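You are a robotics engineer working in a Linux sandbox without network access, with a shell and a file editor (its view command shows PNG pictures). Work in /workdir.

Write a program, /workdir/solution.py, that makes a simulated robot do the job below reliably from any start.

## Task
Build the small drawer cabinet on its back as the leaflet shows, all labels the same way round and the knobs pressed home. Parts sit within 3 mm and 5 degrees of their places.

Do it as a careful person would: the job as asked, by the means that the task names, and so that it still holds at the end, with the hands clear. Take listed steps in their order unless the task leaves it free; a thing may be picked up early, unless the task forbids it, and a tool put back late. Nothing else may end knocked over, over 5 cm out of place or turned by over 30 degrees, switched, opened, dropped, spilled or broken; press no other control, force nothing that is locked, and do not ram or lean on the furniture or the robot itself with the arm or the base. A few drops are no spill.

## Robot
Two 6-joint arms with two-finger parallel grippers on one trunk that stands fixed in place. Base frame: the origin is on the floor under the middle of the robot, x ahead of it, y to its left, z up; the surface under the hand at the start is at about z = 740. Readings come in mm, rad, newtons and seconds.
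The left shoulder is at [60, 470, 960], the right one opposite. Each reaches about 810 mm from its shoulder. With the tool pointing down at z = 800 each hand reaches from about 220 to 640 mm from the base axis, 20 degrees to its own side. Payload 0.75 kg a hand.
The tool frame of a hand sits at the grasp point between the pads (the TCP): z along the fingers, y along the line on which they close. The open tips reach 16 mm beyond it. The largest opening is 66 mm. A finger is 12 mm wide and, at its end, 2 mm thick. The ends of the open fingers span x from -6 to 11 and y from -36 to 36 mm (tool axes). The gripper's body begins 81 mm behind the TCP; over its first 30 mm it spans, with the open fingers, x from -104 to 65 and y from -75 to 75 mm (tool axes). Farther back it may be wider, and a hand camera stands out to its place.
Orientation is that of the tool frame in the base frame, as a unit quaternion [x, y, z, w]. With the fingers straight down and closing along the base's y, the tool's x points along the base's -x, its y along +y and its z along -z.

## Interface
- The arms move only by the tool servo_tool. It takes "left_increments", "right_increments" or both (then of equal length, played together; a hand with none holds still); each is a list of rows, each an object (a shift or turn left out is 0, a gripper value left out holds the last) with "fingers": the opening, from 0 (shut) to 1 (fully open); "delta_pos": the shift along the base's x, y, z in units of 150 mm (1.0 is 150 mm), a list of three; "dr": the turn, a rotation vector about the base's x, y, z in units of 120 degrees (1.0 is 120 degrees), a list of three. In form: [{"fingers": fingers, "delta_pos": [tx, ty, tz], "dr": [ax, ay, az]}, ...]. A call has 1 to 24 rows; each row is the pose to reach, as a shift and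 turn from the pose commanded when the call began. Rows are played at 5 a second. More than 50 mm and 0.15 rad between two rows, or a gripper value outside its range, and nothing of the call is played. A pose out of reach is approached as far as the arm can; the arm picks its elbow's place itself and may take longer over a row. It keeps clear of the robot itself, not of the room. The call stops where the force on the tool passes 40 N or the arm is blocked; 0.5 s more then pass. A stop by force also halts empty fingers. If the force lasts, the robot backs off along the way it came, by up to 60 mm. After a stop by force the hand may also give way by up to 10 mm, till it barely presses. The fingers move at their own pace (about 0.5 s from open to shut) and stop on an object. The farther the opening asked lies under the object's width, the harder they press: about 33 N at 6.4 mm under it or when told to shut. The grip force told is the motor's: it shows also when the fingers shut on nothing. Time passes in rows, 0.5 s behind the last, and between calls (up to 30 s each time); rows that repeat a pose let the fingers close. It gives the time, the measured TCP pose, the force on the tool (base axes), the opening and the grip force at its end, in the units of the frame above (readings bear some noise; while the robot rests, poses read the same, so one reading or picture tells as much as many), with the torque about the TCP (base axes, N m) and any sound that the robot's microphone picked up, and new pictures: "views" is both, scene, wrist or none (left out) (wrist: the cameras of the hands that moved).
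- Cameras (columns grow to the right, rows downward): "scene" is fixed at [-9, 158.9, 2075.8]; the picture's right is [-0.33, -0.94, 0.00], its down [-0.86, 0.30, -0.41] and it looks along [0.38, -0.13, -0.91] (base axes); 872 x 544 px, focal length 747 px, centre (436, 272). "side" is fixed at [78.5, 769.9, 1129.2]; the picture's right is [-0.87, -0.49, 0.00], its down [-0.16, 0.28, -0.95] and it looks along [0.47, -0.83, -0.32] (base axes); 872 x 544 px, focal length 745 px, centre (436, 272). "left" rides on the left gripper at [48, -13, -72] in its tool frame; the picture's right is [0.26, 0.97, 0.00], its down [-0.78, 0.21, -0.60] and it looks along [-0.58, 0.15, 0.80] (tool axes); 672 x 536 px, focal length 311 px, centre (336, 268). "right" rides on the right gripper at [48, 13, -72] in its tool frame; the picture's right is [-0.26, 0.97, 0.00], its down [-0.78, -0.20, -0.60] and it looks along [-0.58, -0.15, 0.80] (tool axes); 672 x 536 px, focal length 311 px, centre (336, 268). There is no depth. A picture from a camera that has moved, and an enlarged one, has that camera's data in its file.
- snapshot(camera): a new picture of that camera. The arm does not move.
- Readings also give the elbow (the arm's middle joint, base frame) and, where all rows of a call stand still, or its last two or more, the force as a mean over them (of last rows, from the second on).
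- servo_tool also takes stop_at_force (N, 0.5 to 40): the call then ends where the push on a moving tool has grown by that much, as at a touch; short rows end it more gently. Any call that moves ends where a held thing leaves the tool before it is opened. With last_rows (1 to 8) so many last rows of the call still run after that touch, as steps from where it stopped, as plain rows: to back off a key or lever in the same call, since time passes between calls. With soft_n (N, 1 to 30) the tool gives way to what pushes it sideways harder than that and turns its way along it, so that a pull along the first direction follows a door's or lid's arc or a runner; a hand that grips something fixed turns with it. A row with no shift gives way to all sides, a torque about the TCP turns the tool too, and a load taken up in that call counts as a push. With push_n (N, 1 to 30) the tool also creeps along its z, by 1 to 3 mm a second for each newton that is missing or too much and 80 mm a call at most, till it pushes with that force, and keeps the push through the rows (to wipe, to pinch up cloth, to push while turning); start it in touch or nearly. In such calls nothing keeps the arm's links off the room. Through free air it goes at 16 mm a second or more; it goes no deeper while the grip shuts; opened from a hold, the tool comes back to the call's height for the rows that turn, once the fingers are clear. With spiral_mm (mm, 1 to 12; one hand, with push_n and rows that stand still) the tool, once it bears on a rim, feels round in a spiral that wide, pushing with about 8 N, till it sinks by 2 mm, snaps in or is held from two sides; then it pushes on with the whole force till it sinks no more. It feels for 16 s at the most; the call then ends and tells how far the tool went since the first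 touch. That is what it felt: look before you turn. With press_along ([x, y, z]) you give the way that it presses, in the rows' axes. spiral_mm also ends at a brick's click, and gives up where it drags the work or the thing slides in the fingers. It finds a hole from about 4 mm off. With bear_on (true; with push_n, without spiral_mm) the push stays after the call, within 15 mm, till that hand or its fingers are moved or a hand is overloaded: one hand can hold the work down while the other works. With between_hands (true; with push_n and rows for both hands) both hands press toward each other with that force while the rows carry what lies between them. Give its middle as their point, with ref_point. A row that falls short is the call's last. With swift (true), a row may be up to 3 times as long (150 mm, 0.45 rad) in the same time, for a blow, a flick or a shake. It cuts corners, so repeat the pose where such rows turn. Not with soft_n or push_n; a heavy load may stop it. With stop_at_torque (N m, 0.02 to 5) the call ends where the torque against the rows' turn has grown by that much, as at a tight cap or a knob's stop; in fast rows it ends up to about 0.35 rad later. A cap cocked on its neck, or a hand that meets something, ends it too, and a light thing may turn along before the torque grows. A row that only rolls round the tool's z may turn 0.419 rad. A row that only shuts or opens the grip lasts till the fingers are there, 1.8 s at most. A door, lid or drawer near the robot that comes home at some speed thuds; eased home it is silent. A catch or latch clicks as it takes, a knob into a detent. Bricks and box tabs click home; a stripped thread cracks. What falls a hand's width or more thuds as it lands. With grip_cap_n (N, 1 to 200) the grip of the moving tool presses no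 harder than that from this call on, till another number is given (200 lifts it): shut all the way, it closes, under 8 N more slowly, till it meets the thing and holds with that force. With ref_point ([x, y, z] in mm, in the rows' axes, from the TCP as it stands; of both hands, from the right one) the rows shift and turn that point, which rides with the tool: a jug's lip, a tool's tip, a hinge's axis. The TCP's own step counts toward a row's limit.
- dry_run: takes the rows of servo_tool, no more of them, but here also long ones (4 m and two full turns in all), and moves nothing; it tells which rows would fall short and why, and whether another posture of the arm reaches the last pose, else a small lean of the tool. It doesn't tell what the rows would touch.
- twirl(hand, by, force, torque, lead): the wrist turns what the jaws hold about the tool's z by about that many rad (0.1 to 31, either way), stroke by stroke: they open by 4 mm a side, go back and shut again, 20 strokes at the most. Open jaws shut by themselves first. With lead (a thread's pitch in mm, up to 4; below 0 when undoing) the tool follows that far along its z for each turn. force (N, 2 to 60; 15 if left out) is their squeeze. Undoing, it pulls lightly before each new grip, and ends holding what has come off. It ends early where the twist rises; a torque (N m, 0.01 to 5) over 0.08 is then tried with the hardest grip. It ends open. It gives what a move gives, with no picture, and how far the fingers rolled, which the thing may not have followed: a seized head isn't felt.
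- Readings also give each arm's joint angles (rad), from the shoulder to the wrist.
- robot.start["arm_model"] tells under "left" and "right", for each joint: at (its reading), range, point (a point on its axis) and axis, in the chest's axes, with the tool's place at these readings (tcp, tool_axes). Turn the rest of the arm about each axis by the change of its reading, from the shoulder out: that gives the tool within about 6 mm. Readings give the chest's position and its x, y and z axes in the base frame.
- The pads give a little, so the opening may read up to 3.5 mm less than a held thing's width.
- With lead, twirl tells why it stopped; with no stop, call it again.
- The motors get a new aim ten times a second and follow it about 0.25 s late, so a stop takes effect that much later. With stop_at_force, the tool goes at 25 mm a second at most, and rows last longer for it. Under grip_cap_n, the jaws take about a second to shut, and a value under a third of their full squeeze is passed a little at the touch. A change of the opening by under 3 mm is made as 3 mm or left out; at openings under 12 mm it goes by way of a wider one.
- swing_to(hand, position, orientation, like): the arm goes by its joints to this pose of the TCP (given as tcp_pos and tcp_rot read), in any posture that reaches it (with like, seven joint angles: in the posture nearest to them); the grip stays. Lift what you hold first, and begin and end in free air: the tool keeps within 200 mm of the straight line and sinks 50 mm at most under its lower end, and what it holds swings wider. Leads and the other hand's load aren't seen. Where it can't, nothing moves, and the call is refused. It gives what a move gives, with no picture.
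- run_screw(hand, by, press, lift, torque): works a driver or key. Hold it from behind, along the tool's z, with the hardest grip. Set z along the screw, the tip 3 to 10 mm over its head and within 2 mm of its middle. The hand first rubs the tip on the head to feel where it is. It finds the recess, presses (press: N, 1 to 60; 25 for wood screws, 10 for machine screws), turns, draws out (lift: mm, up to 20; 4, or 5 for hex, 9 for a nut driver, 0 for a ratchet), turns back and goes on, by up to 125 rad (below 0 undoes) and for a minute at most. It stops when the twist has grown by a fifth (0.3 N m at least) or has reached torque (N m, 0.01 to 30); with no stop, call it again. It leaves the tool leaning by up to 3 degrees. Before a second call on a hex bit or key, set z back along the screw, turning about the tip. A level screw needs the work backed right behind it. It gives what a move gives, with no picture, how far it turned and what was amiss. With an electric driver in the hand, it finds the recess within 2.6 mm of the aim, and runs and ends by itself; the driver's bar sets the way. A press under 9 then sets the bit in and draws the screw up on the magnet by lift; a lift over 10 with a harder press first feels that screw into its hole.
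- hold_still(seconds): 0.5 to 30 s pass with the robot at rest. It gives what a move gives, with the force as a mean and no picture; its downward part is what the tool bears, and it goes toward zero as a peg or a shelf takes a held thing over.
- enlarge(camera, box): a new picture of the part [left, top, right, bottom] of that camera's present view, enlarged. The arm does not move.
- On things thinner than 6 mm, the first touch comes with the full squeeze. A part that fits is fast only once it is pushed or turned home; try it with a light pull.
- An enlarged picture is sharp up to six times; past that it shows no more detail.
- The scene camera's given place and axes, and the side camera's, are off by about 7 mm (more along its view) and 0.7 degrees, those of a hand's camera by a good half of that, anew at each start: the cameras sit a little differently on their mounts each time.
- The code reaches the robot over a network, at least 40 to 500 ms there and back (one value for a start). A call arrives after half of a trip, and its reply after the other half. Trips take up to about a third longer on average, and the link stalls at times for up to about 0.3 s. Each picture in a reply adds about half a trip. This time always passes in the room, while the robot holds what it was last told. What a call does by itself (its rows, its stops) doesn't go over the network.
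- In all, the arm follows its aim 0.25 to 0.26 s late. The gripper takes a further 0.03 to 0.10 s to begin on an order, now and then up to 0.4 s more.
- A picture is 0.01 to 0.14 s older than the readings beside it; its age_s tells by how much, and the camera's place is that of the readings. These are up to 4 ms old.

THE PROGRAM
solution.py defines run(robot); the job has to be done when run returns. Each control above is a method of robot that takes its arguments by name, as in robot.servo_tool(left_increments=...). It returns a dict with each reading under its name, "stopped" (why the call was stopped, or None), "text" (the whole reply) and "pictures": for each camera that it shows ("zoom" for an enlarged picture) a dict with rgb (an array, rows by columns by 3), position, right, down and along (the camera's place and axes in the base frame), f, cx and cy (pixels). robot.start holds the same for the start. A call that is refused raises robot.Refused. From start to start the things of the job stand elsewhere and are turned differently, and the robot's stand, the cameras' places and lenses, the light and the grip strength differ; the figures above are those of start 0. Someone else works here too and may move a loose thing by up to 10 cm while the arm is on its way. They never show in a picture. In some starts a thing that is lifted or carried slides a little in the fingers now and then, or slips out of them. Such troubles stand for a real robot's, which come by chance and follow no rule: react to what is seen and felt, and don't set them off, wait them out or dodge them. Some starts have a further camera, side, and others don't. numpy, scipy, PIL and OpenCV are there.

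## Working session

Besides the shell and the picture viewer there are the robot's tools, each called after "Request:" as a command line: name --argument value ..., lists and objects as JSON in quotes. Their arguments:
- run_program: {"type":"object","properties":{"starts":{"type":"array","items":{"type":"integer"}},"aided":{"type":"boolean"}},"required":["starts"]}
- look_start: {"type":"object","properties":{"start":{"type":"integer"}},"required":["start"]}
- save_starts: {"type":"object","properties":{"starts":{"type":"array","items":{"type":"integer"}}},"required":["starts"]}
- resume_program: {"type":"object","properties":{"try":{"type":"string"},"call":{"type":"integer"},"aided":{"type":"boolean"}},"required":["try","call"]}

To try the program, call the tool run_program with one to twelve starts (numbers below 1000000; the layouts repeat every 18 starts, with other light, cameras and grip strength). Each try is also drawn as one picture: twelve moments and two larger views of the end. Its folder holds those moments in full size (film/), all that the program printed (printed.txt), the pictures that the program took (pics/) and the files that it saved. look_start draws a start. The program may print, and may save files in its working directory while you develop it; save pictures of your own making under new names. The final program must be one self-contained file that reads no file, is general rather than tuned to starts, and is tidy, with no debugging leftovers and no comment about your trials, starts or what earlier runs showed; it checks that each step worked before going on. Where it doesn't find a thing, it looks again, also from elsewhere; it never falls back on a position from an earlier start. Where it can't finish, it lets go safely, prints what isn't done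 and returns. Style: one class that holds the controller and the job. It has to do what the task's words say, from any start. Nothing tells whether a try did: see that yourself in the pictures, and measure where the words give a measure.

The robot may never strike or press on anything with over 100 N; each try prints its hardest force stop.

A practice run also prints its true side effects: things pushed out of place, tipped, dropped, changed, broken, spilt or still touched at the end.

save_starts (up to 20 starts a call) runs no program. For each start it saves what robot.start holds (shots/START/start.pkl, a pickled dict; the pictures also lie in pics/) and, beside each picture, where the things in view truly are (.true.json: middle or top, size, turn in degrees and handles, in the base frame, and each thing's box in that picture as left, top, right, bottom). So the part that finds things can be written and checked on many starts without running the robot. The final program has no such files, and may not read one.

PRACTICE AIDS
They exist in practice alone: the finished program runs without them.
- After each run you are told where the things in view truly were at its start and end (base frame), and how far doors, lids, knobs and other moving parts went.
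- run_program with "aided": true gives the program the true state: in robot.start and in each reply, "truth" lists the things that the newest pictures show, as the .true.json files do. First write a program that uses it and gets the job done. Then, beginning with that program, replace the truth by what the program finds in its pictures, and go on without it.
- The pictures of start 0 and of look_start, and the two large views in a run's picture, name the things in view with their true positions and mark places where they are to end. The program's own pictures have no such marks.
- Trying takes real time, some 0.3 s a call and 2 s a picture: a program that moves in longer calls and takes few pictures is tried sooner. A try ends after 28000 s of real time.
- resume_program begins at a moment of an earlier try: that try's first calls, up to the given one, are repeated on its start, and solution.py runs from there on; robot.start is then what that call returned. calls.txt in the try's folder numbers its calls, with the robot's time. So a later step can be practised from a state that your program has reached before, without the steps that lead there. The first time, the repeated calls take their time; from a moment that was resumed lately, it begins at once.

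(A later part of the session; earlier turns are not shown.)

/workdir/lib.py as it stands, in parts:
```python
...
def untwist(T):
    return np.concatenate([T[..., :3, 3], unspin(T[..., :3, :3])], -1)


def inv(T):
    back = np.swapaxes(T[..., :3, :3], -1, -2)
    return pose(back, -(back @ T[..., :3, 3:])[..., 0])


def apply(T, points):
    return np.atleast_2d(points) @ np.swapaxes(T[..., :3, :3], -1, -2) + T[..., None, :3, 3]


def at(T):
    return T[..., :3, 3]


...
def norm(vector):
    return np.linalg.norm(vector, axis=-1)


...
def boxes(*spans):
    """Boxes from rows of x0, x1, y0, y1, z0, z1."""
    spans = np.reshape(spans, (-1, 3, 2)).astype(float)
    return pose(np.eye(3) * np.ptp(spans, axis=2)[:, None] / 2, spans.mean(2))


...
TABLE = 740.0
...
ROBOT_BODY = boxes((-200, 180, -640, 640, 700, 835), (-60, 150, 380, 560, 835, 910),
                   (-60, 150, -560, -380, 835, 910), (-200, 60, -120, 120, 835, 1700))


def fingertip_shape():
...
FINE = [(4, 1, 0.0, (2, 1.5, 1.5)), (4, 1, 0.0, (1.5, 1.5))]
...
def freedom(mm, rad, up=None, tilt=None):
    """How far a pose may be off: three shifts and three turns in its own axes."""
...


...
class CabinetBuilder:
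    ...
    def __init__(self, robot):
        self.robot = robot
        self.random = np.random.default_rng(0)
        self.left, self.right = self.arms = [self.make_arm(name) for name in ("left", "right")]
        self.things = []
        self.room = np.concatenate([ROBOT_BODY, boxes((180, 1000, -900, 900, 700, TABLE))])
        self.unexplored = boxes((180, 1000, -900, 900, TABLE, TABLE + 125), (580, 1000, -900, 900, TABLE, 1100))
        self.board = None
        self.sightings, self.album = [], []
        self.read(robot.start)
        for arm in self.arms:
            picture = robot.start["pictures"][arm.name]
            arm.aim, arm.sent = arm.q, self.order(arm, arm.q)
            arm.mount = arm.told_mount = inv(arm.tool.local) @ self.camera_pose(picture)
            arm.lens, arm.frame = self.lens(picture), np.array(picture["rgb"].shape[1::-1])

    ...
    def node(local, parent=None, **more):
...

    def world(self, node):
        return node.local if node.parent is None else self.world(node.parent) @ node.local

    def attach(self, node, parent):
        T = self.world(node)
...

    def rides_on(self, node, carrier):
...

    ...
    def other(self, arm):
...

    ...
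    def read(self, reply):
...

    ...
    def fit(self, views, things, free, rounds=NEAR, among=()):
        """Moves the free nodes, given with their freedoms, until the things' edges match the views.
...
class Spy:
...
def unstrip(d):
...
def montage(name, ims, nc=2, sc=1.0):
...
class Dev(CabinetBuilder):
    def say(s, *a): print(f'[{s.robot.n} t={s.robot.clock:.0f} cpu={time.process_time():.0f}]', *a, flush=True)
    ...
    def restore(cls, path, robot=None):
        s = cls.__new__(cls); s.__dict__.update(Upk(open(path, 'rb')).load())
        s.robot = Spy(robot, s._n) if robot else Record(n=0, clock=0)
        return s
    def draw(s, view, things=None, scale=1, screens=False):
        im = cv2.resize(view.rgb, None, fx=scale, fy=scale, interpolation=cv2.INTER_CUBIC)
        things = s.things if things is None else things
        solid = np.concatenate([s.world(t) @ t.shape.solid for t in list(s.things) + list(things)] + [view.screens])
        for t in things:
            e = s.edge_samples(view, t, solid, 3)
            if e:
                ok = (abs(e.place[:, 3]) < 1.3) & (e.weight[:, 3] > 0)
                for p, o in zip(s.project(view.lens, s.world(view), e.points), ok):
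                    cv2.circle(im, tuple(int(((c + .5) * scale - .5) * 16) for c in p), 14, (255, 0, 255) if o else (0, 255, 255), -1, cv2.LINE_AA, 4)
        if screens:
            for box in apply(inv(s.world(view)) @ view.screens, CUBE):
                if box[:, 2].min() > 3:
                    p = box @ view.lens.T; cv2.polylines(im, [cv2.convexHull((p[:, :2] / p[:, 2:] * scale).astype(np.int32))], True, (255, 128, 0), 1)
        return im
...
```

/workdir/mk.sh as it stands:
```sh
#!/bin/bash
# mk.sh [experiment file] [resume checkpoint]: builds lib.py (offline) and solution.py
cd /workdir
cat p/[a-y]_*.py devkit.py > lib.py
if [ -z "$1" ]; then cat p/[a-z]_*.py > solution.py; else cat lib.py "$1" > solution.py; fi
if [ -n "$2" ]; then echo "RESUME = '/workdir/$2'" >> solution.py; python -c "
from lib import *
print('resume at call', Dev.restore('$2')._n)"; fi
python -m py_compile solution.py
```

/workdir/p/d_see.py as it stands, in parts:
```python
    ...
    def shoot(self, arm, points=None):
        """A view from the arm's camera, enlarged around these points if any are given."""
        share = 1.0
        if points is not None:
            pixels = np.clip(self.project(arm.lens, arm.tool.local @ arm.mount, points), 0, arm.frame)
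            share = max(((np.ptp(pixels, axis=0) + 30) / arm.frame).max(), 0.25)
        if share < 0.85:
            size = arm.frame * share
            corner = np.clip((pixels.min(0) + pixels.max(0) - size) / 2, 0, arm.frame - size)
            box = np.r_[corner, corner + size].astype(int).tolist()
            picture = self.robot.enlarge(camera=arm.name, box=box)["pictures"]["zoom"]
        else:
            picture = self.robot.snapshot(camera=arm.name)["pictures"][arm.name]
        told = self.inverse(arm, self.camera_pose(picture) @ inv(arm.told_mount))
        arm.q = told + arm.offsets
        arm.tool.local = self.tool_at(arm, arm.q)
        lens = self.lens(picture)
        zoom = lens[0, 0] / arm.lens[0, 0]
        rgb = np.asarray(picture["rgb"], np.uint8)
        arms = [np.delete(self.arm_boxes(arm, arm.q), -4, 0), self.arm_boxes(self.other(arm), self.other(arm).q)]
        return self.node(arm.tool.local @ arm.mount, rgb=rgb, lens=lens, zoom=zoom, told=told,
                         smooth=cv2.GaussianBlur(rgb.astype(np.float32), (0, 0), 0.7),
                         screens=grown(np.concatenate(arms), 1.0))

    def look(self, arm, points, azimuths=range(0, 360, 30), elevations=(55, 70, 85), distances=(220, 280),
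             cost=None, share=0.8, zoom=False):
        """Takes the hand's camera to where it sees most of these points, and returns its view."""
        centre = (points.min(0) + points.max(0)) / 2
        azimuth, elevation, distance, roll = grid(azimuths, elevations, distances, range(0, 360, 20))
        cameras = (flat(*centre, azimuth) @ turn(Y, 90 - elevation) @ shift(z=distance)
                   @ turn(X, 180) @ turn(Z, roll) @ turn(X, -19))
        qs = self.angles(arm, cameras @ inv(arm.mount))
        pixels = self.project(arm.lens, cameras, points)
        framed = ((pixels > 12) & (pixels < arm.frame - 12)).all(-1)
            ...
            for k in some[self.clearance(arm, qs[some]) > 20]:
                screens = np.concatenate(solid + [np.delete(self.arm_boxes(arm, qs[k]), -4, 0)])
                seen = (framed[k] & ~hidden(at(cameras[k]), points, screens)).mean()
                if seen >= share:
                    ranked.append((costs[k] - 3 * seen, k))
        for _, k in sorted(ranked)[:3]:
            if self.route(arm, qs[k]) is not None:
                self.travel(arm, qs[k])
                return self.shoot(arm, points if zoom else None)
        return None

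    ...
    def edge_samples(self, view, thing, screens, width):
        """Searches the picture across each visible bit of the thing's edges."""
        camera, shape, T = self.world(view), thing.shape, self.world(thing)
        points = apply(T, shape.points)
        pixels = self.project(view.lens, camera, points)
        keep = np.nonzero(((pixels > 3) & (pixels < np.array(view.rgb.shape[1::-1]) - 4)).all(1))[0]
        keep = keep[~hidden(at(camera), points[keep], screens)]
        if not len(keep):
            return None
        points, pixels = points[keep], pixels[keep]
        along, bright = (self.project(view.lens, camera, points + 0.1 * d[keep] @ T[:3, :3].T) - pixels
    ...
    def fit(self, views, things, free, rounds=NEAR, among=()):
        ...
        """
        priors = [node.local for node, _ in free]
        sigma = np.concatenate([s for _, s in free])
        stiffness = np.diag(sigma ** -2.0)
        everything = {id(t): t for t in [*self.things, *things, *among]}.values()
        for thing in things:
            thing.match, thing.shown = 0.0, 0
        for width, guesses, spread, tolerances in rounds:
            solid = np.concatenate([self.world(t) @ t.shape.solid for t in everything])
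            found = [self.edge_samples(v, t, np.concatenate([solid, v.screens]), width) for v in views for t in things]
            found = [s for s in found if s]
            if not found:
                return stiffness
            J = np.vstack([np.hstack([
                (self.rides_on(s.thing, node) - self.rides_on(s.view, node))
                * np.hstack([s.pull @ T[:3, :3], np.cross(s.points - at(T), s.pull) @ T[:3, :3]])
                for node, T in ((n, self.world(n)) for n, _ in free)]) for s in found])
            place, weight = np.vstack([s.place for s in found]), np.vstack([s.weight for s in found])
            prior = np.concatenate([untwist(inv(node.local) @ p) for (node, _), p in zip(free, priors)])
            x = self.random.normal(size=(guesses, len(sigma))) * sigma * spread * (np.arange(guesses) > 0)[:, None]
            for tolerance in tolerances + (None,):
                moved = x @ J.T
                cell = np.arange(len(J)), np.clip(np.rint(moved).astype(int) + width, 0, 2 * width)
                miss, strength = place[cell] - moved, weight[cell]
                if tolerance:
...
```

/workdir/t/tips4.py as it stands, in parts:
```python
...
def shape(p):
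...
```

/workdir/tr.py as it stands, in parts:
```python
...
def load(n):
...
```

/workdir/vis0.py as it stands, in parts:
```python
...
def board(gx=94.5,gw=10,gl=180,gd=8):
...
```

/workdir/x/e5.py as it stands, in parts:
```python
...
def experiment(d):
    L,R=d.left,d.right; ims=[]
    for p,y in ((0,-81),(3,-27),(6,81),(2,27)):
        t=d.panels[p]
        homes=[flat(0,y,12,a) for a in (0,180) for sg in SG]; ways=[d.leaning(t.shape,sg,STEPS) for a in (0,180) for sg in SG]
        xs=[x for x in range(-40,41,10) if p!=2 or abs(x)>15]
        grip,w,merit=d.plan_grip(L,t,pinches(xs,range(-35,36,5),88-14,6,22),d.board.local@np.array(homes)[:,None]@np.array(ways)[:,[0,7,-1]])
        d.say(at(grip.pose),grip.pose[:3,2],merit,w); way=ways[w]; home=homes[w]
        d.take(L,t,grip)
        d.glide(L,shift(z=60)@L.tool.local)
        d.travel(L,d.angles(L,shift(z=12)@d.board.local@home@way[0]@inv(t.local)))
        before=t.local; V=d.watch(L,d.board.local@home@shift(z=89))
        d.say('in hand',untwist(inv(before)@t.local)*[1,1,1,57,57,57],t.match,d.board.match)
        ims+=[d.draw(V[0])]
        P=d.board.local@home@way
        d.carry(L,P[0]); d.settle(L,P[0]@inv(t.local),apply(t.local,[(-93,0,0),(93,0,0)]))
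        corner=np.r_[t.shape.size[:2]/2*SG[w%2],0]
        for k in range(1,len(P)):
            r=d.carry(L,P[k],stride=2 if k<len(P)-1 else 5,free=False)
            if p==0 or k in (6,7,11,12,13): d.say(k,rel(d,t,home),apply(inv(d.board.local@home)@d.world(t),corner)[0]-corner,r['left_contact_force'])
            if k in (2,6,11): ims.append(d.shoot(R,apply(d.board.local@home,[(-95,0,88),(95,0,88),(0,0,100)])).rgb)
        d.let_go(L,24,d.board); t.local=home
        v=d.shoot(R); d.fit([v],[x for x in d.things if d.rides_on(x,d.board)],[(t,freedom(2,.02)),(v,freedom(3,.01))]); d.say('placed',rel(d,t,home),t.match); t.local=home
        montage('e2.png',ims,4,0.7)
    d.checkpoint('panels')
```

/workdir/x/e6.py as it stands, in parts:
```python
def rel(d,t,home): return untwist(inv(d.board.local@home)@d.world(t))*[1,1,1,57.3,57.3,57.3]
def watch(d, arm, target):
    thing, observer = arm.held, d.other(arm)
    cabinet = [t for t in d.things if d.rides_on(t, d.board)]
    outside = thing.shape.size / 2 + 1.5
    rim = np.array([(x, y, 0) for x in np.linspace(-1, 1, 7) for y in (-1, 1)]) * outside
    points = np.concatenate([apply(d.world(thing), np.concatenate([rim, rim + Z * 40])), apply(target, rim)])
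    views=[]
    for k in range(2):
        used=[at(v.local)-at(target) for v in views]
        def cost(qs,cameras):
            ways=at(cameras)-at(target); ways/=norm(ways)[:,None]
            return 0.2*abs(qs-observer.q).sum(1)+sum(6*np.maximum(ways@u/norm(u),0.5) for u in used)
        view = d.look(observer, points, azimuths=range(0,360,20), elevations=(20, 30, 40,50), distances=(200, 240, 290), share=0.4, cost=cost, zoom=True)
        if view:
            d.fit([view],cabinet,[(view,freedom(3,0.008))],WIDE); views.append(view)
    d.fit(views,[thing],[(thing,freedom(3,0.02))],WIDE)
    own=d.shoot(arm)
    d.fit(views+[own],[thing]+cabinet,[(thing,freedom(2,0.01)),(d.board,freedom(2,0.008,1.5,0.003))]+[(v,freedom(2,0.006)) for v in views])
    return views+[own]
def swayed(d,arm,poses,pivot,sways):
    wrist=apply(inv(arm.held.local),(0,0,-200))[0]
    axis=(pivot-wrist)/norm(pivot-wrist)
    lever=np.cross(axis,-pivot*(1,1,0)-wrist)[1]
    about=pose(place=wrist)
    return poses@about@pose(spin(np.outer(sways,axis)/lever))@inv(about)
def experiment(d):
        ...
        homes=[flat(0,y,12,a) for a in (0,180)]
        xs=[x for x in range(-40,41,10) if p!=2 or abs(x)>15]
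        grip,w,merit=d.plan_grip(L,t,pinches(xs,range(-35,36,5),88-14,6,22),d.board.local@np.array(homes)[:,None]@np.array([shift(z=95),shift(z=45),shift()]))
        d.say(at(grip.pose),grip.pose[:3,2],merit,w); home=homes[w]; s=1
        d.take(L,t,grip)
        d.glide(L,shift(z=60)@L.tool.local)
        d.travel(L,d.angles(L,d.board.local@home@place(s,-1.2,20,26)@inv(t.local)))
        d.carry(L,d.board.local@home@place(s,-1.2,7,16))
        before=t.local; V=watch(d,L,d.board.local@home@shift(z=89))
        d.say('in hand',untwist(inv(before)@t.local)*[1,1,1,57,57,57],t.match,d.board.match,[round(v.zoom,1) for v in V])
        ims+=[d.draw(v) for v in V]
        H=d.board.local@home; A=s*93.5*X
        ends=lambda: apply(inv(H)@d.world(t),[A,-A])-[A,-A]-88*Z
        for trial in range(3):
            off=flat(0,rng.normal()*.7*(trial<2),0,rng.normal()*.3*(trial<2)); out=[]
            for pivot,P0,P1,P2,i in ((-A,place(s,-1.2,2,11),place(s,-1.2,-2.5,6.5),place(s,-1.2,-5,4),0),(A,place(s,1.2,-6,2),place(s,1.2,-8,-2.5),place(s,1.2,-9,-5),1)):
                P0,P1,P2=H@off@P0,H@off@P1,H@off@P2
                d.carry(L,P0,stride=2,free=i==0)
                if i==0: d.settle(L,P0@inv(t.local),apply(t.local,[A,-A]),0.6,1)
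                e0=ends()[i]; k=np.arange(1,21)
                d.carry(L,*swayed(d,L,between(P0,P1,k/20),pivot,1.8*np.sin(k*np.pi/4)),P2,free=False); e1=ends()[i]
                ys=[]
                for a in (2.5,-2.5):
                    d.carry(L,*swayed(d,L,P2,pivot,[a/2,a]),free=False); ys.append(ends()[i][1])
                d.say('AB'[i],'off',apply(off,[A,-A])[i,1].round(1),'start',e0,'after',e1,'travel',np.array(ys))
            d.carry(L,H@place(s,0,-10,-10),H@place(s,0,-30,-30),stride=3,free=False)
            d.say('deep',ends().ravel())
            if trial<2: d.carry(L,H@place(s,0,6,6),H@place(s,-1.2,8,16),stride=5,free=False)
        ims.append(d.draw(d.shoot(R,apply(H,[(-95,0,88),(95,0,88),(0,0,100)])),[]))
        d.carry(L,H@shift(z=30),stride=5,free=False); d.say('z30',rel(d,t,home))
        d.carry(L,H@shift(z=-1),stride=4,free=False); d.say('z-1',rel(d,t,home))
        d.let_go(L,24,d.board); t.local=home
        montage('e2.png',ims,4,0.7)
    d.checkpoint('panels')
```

View /workdir/v/ortho.png

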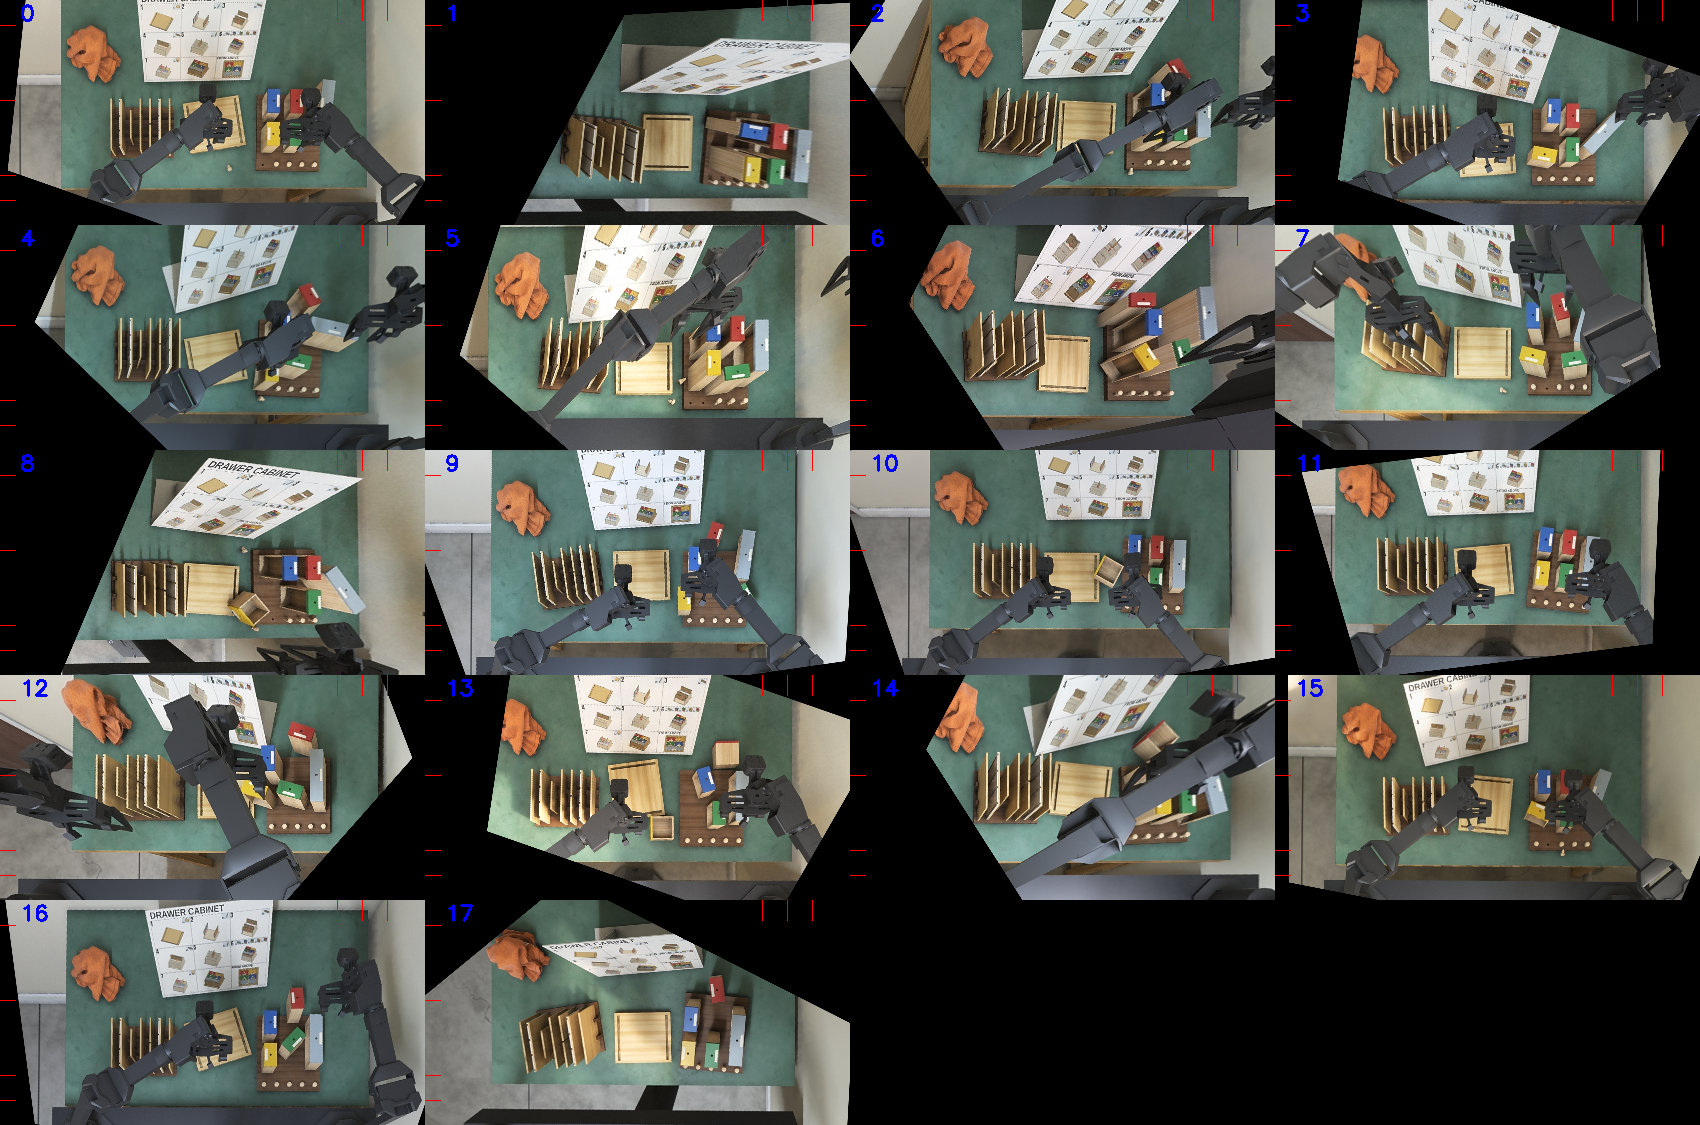

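```bash
cd /workdir && python - <<'E'
s=open('p/c_arm.py').read()
s=s.replace("self.room = np.concatenate([ROBOT_BODY, boxes((180, 1000, -900, 900, 700, TABLE))])","self.room = np.concatenate([ROBOT_BODY, WALL, boxes((180, 1000, -900, 900, 700, TABLE))])")
open('p/c_arm.py','w').write(s)
s=open('p/b_kit.py').read()
s=s.replace("""(-60, 150, -560, -380, 835, 910), (-200, 60, -120, 120, 835, 1700))
""","""(-60, 150, -560, -380, 835, 910), (-200, 60, -120, 120, 835, 1700))
WALL = boxes((-400, 1000, -800, -605, 700, 1700))  # the table's right end stands at a wall
""")
open('p/b_kit.py','w').write(s)
s=open('devkit.py').read()
s=s.replace("        s.robot = Spy(robot, s._n) if robot else Record(n=0, clock=0)\n","        s.robot = Spy(robot, s._n) if robot else Record(n=0, clock=0)\n        if not (abs(s.room - WALL).max((1, 2)) < 1).any(): s.room = np.concatenate([s.room, WALL])\n")
open('devkit.py','w').write(s)
E
./mk.sh x/e7.py; cat > t/w1.py <<'E'
import sys; sys.path.insert(0,'/workdir')
from lib import *
d=Dev.restore('runs/024_start3/ck_h-81.pkl'); x=d._x; L=d.left; t=L.held
V=[unstrip(v) for v in x['V']]; Zs=[unstrip(v) for v in x['Zs']]; own=unstrip(x['own']); pre=unstrip(x['pre'])
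for v,z in zip(V,Zs): z.parent=v; z.local=np.eye(4)
cab=[q for q in d.things if d.rides_on(q,d.board)]
t0=t.local; K=[1,1,1,57.3,57.3,57.3]
b0=d.board.local
d.fit([own],cab,[(d.board,freedom(3,.01,2,.004))]); print('board',untwist(inv(b0)@d.board.local)*K,[q.match for q in cab])
for v in V:
    v0=v.local; d.fit([v],cab,[(v,freedom(3,.008))]); print('cam',untwist(inv(v0)@v.local)*K,[round(q.match,2) for q in cab])
ims=[d.draw(v,cab+[t]) for v in V+[own]]
d.fit(V,[t],[(t,freedom(2,.01))]); print(untwist(inv(t0)@t.local)*K,t.match)
d.fit(V+Zs+[own],[t]+cab,[(t,freedom(2,.01)),(d.board,freedom(2,.008,1.5,.003))]+[(v,freedom(1,.003)) for v in V],FINE); print(untwist(inv(t0)@t.local)*K,t.match)
ims=ims[:3]+[d.draw(v,cab+[t]) for v in Zs[:3]+[own]]+[ims[4],d.draw(pre,[])]
montage('v/w1.png',ims,3,0.9)
E
python t/w1.py
```

```text
board [ 1.57  2.52 -0.01  0.13  0.03 -0.71] [np.float64(0.7916666666666666), np.float64(0.0), np.float64(0.9802631578947368)]
cam [ 1.07 -0.8   0.39  0.02 -0.32 -0.11] [np.float64(0.89), np.float64(0.91), np.float64(0.99)]
cam [ 0.79 -1.57 -0.02 -0.14  0.09 -0.16] [np.float64(0.96), np.float64(0.96), np.float64(0.95)]
cam [ 1.98  0.18  0.74  0.18 -0.16 -0.2 ] [np.float64(1.0), np.float64(0.92), np.float64(1.0)]
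cam [ 1.65 -0.2   0.52  0.16 -0.14 -0.2 ] [np.float64(0.99), np.float64(0.92), np.float64(1.0)]
[ 0.59 -0.46  0.08  0.32  0.3   0.02] 0.8589420654911839
[ 0.47 -0.4  -0.26  0.22  0.17 -0.03] 0.8089252042740415
```

View /workdir/v/w1.png

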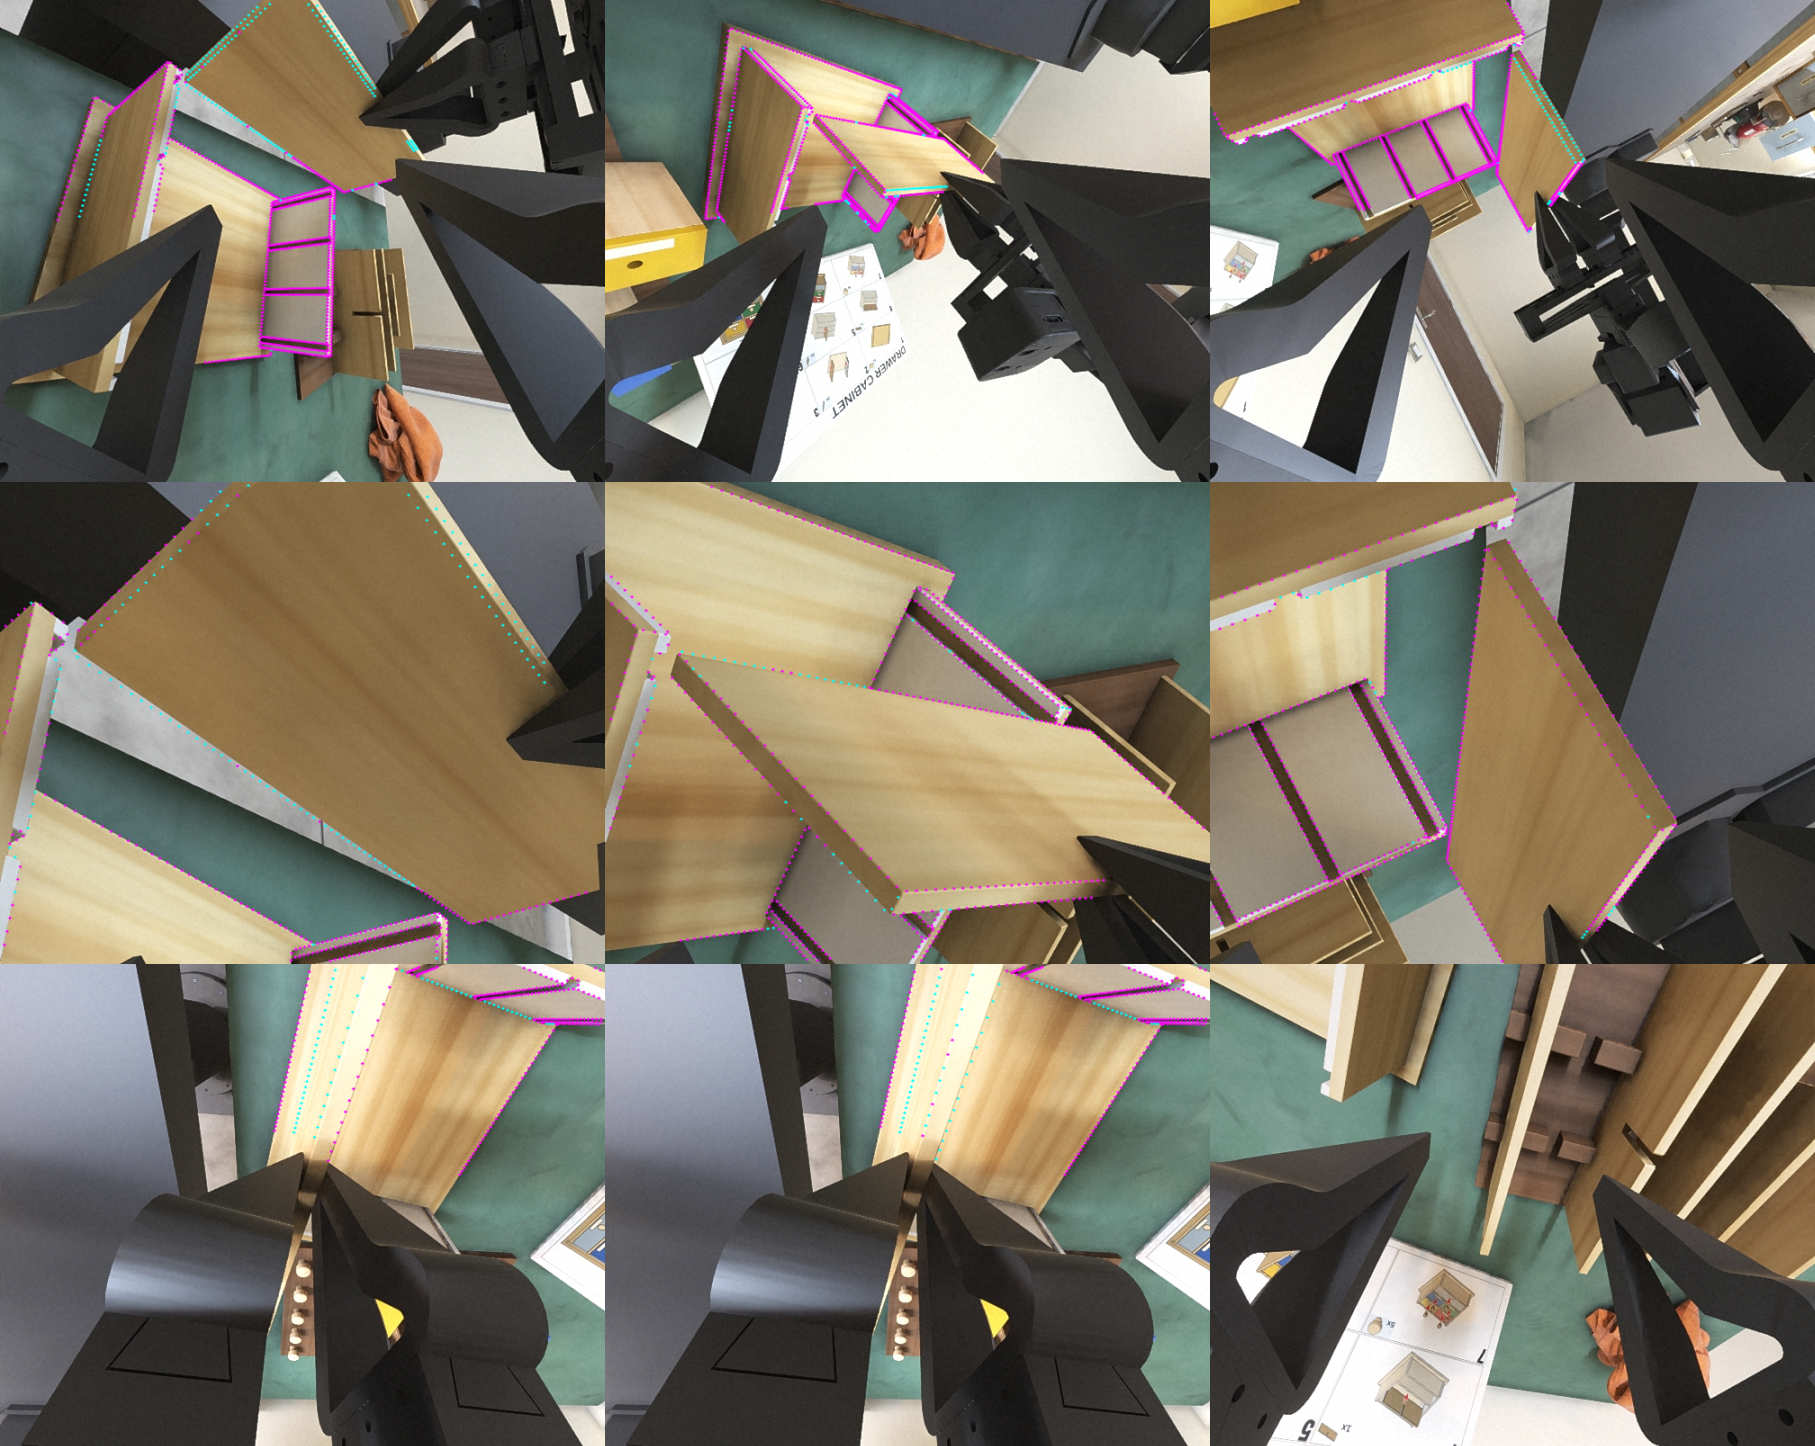

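```bash
cd /workdir && python - <<'E'
from lib import *
log=pickle.load(open(f'runs/024_start3/log.pkl','rb'))
for e in log:
    x=e['r']
    print(e['n'],e['name'][:6],e.get('m',{}).get('arm'),x.get('clock'),x.get('left_tcp_pos'),x.get('left_tcp_rot'),x.get('left_opening'),x.get('right_tcp_pos'))
E
cat runs/024_start3/pics/*_zoom.json | head -30
```

```text
125 servo_ None 280.8 [402.6, 137.7, 906.7] [0.678, 0.735, 0.015, -0.004] 65.9 [388.3, -74.1, 906.8]
126 servo_ left 284.8 [444.6, 168.1, 888.7] [-0.042, 0.999, 0.008, 0.009] 65.9 [388.4, -74.0, 906.7]
127 snapsh None None None None None None
128 servo_ left 286.6 [444.4, 169.0, 862.3] [-0.045, 0.999, 0.012, 0.006] 22.3 [388.4, -74.0, 906.6]
129 servo_ left 289.1 [443.7, 169.0, 832.5] [-0.041, 0.999, 0.013, 0.007] 22.3 [388.5, -74.0, 906.5]
130 servo_ left 290.5 [443.6, 169.2, 832.4] [-0.041, 0.999, 0.013, 0.007] 5.0 [388.5, -74.0, 906.4]
131 servo_ left 292.9 [442.1, 169.2, 890.9] [-0.041, 0.999, 0.014, 0.007] 5.0 [388.5, -74.0, 906.4]
132 servo_ left 298.3 [266.9, 16.9, 944.7] [0.752, 0.658, 0.032, -0.013] 5.0 [388.6, -74.1, 906.5]
133 servo_ left 299.5 [265.3, 15.5, 932.3] [0.754, 0.655, 0.039, -0.017] 5.0 [388.6, -74.1, 906.4]
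134 servo_ right 301.6 [265.2, 15.6, 932.0] [0.754, 0.655, 0.039, -0.017] 5.0 [356.0, -84.5, 934.2]
135 snapsh None None None None None None
136 enlarg None None None None None None
137 servo_ None 306.5 [264.9, 16.0, 931.2] [0.755, 0.654, 0.04, -0.019] 5.0 [337.9, -209.0, 1182.2]
138 servo_ right 310.3 [264.8, 16.1, 930.7] [0.755, 0.654, 0.04, -0.019] 5.0 [197.8, -135.1, 984.5]
139 snapsh None None None None None None
140 enlarg None None None None None None
141 servo_ right 313.8 [264.8, 16.0, 930.3] [0.755, 0.654, 0.041, -0.019] 5.0 [308.6, -158.5, 953.9]
142 snapsh None None None None None None
143 enlarg None None None None None None
144 servo_ right 315.4 [264.8, 16.0, 930.1] [0.755, 0.654, 0.041, -0.019] 5.0 [308.9, -157.9, 957.1]
145 snapsh None None None None None None
146 enlarg None None None None None None
147 snapsh None None None None None None
148 servo_ right 320.8 [264.7, 16.1, 929.9] [0.755, 0.654, 0.041, -0.021] 5.0 [301.7, -394.1, 1009.4]
149 servo_ left 322.2 [320.0, 11.1, 945.6] [0.752, 0.658, 0.034, -0.013] 5.0 [301.2, -394.5, 1009.3]
150 servo_ left 323.5 [316.0, 4.1, 933.4] [0.752, 0.658, 0.036, -0.017] 5.0 [301.0, -394.4, 1009.1]
151 servo_ right 327.3 [316.2, 3.5, 933.2] [0.752, 0.658, 0.036, -0.016] 5.0 [362.4, -171.3, 948.6]
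152 snapsh None None None None None None
153 enlarg None None None None None None
154 servo_ None 332.1 [316.1, 2.7, 933.2] [0.753, 0.657, 0.036, -0.014] 5.0 [183.2, -204.9, 1164.2]
{"position": [368.6, -154.8, 984.9], "right": [0.0794, 0.5958, 0.7992], "down": [0.9915, 0.0355, -0.1251], "along": [-0.103, 0.8022, -0.588], "f": 770.7, "cx": 408.0, "cy": 627.8, "age_s": 0.137}{"position": [139.3, -194.6, 1011.6], "right": [-0.3492, 0.6558, 0.6693], "down": [0.6368, -0.3579, 0.683], "along": [0.6874, 0.6647, -0.2925], "f": 993.9, "cx": 409.6, "cy": 640.8, "age_s": 0.117}{"position": [309.9, -245.9, 962.7], "right": [-0.8792, 0.045, 0.4743], "down": [0.4764, 0.0706, 0.8764], "along": [0.006, 0.9965, -0.0835], "f": 808.1, "cx": 307.4, "cy": 616.7, "age_s": 0.133}{"position": [309.7, -245.1, 966.4], "right": [-0.8771, 0.0491, 0.4778], "down": [0.4802, 0.0666, 0.8746], "along": [0.0111, 0.9966, -0.0819], "f": 792.8, "cx": 311.8, "cy": 625.3, "age_s": 0.123}{"position": [360.5, -233.1, 1008.7], "right": [0.8215, 0.3902, 0.4157], "down": [0.5684, -0.6177, -0.5433], "along": [0.0447, 0.6827, -0.7293], "f": 1148.1, "cx": 389.6, "cy": 639.5, "age_s": 0.136}
```

```bash
cd /workdir && python - <<'E'
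s=open('p/d_see.py').read()
s=s.replace("""zoom=zoom, told=told,
""","""zoom=zoom, told=told,
                         hands={id(a.tool): a.tool.local for a in self.arms},
""") if False else s
s=s.replace("""zoom=zoom, told=told,
""","""zoom=zoom, told=told,
                         hands={a.name: a.tool.local for a in self.arms},
""")
s=s.replace("camera, shape, T = self.world(view), thing.shape, self.world(thing)","camera, shape, T = self.world(view), thing.shape, self.world(thing, view)")
s=s.replace("""            solid = np.concatenate([self.world(t) @ t.shape.solid for t in everything])
            found = [self.edge_samples(v, t, np.concatenate([solid, v.screens]), width) for v in views for t in things]
            found = [s for s in found if s]
""","""            found = []
            for view in views:
                screens = np.concatenate([self.world(t, view) @ t.shape.solid for t in everything] + [view.screens])
                found += [s for s in (self.edge_samples(view, t, screens, width) for t in things) if s]
""")
s=s.replace("for node, T in ((n, self.world(n)) for n, _ in free)","for node, T in ((n, self.world(n, s.view)) for n, _ in free)")
open('p/d_see.py','w').write(s)
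s=open('p/c_arm.py').read()
s=s.replace('''    def world(self, node):
        return node.local if node.parent is None else self.world(node.parent) @ node.local
''','''    def world(self, node, view=None):
        """The node's pose in the base frame: now, or with the hands where they were in a view."""
        if node.parent is not None:
            return self.world(node.parent, view) @ node.local
        hand = next((arm.name for arm in self.arms if arm.tool is node), None)
        return view.hands[hand] if view and hand else node.local
''')
open('p/c_arm.py','w').write(s)
s=open('devkit.py').read()
s=s.replace("solid = np.concatenate([s.world(t) @ t.shape.solid for t in list","solid = np.concatenate([s.world(t, view) @ t.shape.solid for t in list")
open('devkit.py','w').write(s)
E
./mk.sh x/e7.py; cat > t/w1.py <<'E'
import sys; sys.path.insert(0,'/workdir')
from lib import *
import itertools
d=Dev.restore('runs/024_start3/ck_h-81.pkl'); x=d._x; L=d.left; t=L.held
log={e['n']:e['r'] for e in pickle.load(open(f'runs/024_start3/log.pkl','rb'))}
V=[unstrip(v) for v in x['V']]; Zs=[unstrip(v) for v in x['Zs']]; own=unstrip(x['own']); pre=unstrip(x['pre'])
own.hands=dict(left=L.tool.local)
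for v,z,n in zip(V,Zs,(134,138,141,144)):
    z.parent=v; z.local=np.eye(4); d.read(log[n]); v.hands=z.hands=dict(left=L.tool.local); v.v0=v.local
cab=[q for q in d.things if d.rides_on(q,d.board)]
t0=t.local; K=[1,1,1,57.3,57.3,57.3]
d.fit([own],cab,[(d.board,freedom(3,.01,2,.004))])
for sub in [(0,1,2,3),(0,),(1,),(2,),(3,),(0,1),(0,2),(1,2),(1,3)]:
    W=[V[k] for k in sub]; t.local=t0
    for v in W: v.local=v.v0; d.fit([v],cab,[(v,freedom(3,.008))])
    d.fit(W,[t],[(t,freedom(2,.008))]); a=untwist(inv(t0)@t.local)*K; est=t.local
    I=d.fit(W+[Zs[k] for k in sub],[t]+cab,[(t,freedom(2,.008))]+[(v,freedom(1,.003)) for v in W],FINE)
    print(sub,a,untwist(inv(t0)@t.local)*K,round(t.match,2),np.sqrt(np.diag(np.linalg.inv(I)))[:3], (apply(inv(t0)@t.local,[(93,0,0),(-93,0,0)])-[(93,0,0),(-93,0,0)]).ravel())
    if len(sub)==4: montage('v/w1.png',[d.draw(v,cab+[t]) for v in Zs[:3]+[own]],2)
E
python t/w1.py
```

```text
(0, 1, 2, 3) [ 0.38  0.12 -0.75  0.26  0.31  0.07] [ 0.14  0.09 -0.82  0.19  0.27  0.05] 0.91 [0.06 0.04 0.05] [ 0.14  0.18 -1.26  0.14  0.01 -0.39]
(0,) [ 0.12  0.02 -0.77 -0.09  0.27 -0.07] [ 0.05 -0.01 -0.84  0.02  0.27 -0.07] 0.88 [0.15 0.15 0.17] [ 0.05 -0.11 -1.28  0.05  0.1  -0.39]
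(1,) [-0.62  0.84 -1.68  0.43  0.4   0.26] [-1.14  0.94 -1.95  0.34  0.43  0.27] 0.96 [0.35 0.14 0.28] [-1.14  1.39 -2.65 -1.13  0.49 -1.25]
(2,) [ 0.07 -0.11 -0.86  0.27  0.23  0.05] [-0.66 -0.22 -1.24  0.33  0.22  0.02] 0.96 [0.32 0.12 0.17] [-0.66 -0.19 -1.6  -0.66 -0.25 -0.89]
(3,) [ 0.1  -0.09 -0.77  0.24  0.29  0.06] [-0.76 -0.28 -1.27  0.32  0.25  0.02] 0.96 [0.32 0.12 0.18] [-0.76 -0.24 -1.67 -0.76 -0.31 -0.86]
(0, 1) [ 0.31  0.29 -0.82  0.33  0.31  0.1 ] [ 0.16  0.28 -0.75  0.33  0.3   0.05] 0.88 [0.06 0.05 0.07] [ 0.16  0.36 -1.24  0.17  0.2  -0.27]
(0, 2) [ 0.03 -0.14 -0.96  0.17  0.24 -0.  ] [ 0.03 -0.05 -0.91  0.14  0.23  0.  ] 0.93 [0.08 0.07 0.09] [ 0.03 -0.05 -1.29  0.03 -0.06 -0.54]
(1, 2) [ 0.65  0.23 -0.66  0.43  0.35  0.12] [ 0.2   0.31 -0.82  0.42  0.33  0.12] 0.94 [0.11 0.05 0.08] [ 0.2   0.51 -1.36  0.2   0.12 -0.28]
(1, 3) [ 0.58  0.21 -0.6   0.43  0.41  0.13] [ 0.19  0.3  -0.78  0.41  0.37  0.13] 0.94 [0.11 0.05 0.09] [ 0.19  0.51 -1.38  0.19  0.09 -0.19]
```

View /workdir/v/w1.png

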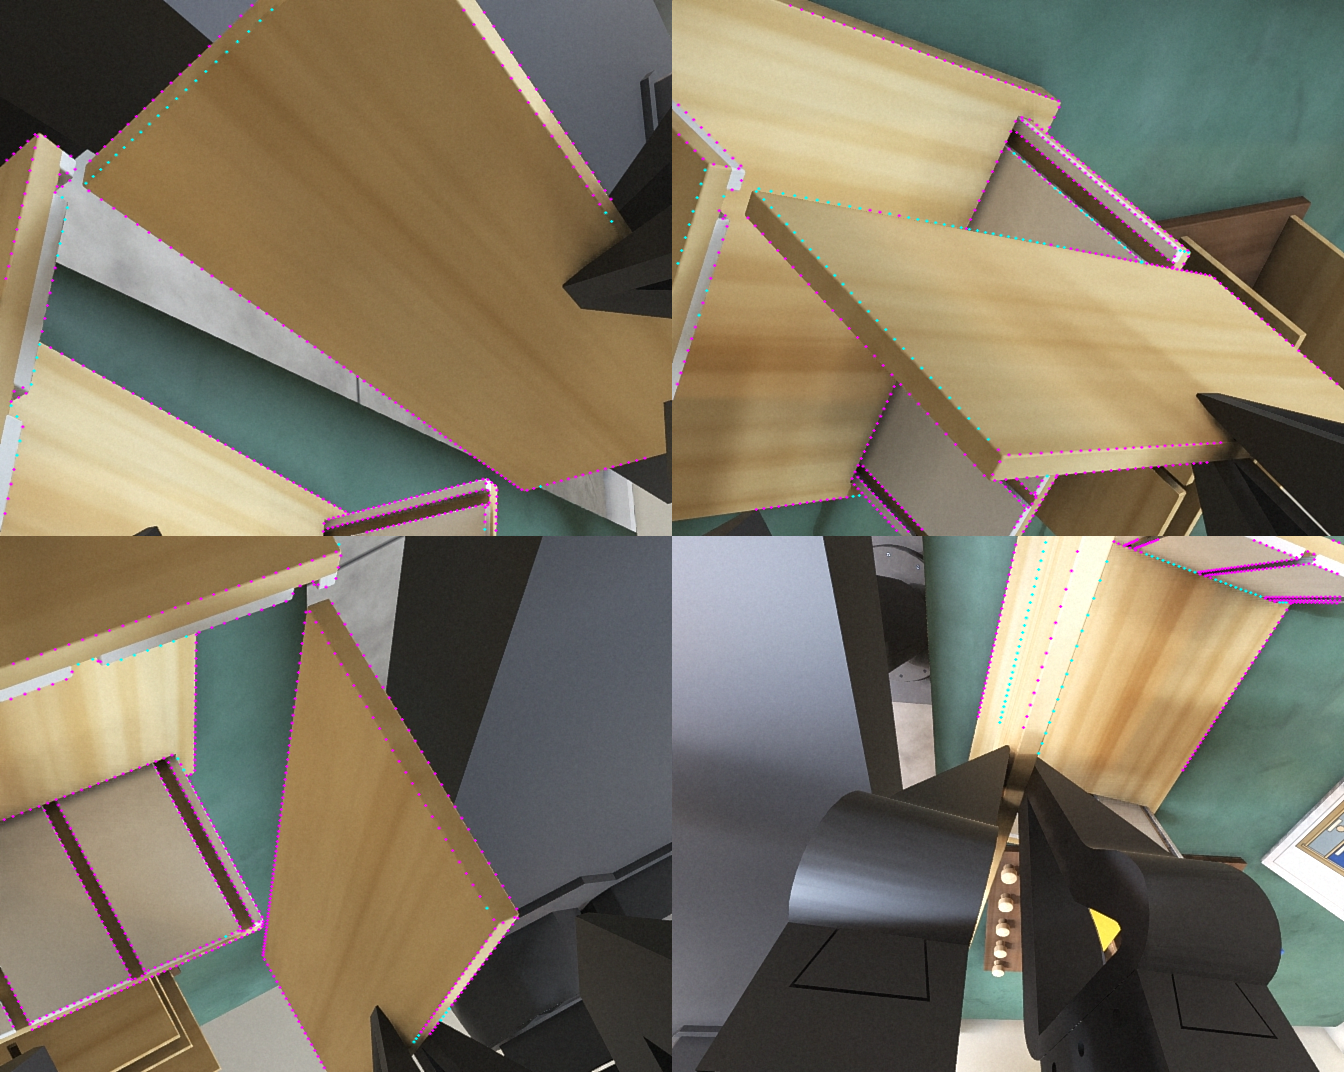

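```bash
cd /workdir && python - <<'E'
s=open('p/d_see.py').read()
s=s.replace("cost=None, share=0.8, zoom=False):","cost=None, share=0.8):").replace("return self.shoot(arm, points if zoom else None)","return self.shoot(arm)")
open('p/d_see.py','w').write(s)
s=open('p/f_hand.py').read()
s=s[:s.index("    def watch(")]+'''    def cabinet(self):
        return [t for t in self.things if self.rides_on(t, self.board)]

    def views_of(self, arm, points, count, **options):
        """Views of these points from directions that differ, each placed against the cabinet, and their close-ups."""
        centre, views, close_ups = points.mean(0), [], []

        def cost(qs, cameras):
            ways = (at(cameras) - centre) / norm(at(cameras) - centre)[:, None]
            alike = [ways @ (at(v.local) - centre) / norm(at(v.local) - centre) for v in views]
            return 0.2 * abs(qs - arm.q).sum(1) + 6 * np.max(alike + [np.full(len(qs), 0.6)], 0)
        for _ in range(count):
            view = self.look(arm, points, azimuths=range(0, 360, 20), cost=cost, **options)
            if view:
                views.append(view)
                close_ups.append(self.shoot(arm, points))
                self.attach(close_ups[-1], view)
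                self.fit([view], self.cabinet(), [(view, freedom(3, 0.008))])
        return views, close_ups

    def watch(self, arm, target):
        """The other hand's camera measures the held thing against the cabinet."""
        thing = arm.held
        self.fit([self.shoot(arm)], self.cabinet(), [(self.board, freedom(3, 0.01, 1, 0.002))])
        rim = np.array([(x, y, 0) for x in np.linspace(-1, 1, 7) for y in (-1, 1)]) * (thing.shape.size / 2 + 1.5)
        points = np.concatenate([apply(self.world(thing), np.concatenate([rim, rim + Z * 40])), apply(target, rim)])
        views, close_ups = self.views_of(self.other(arm), points, 2, elevations=(20, 30, 40, 50),
                                         distances=(200, 240, 290), share=0.4)
        self.fit(views, [thing], [(thing, freedom(2, 0.008))])
        self.fit(views + close_ups, [thing] + self.cabinet(),
                 [(thing, freedom(2, 0.008))] + [(v, freedom(1, 0.003)) for v in views], FINE)
        return views + close_ups
'''
open('p/f_hand.py','w').write(s)
s=open('x/e6.py').read()
s=s[:s.index("def watch")]+s[s.index("def swayed"):]
s=s.replace("V=watch(d,L,","V=d.watch(L,").replace("[round(v.zoom,1) for v in V]","np.array([v.zoom for v in V])").replace("ims+=[d.draw(v) for v in V]","ims+=[d.draw(v) for v in V[len(V)//2:]]")
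s=s.replace("""        d.say('deep'""","""        d.say('deep'""")
open('x/e6.py','w').write(s)
E
./mk.sh x/e6.py runs/021_start3/ck_sides.pkl
```

```text
resume at call 124
```

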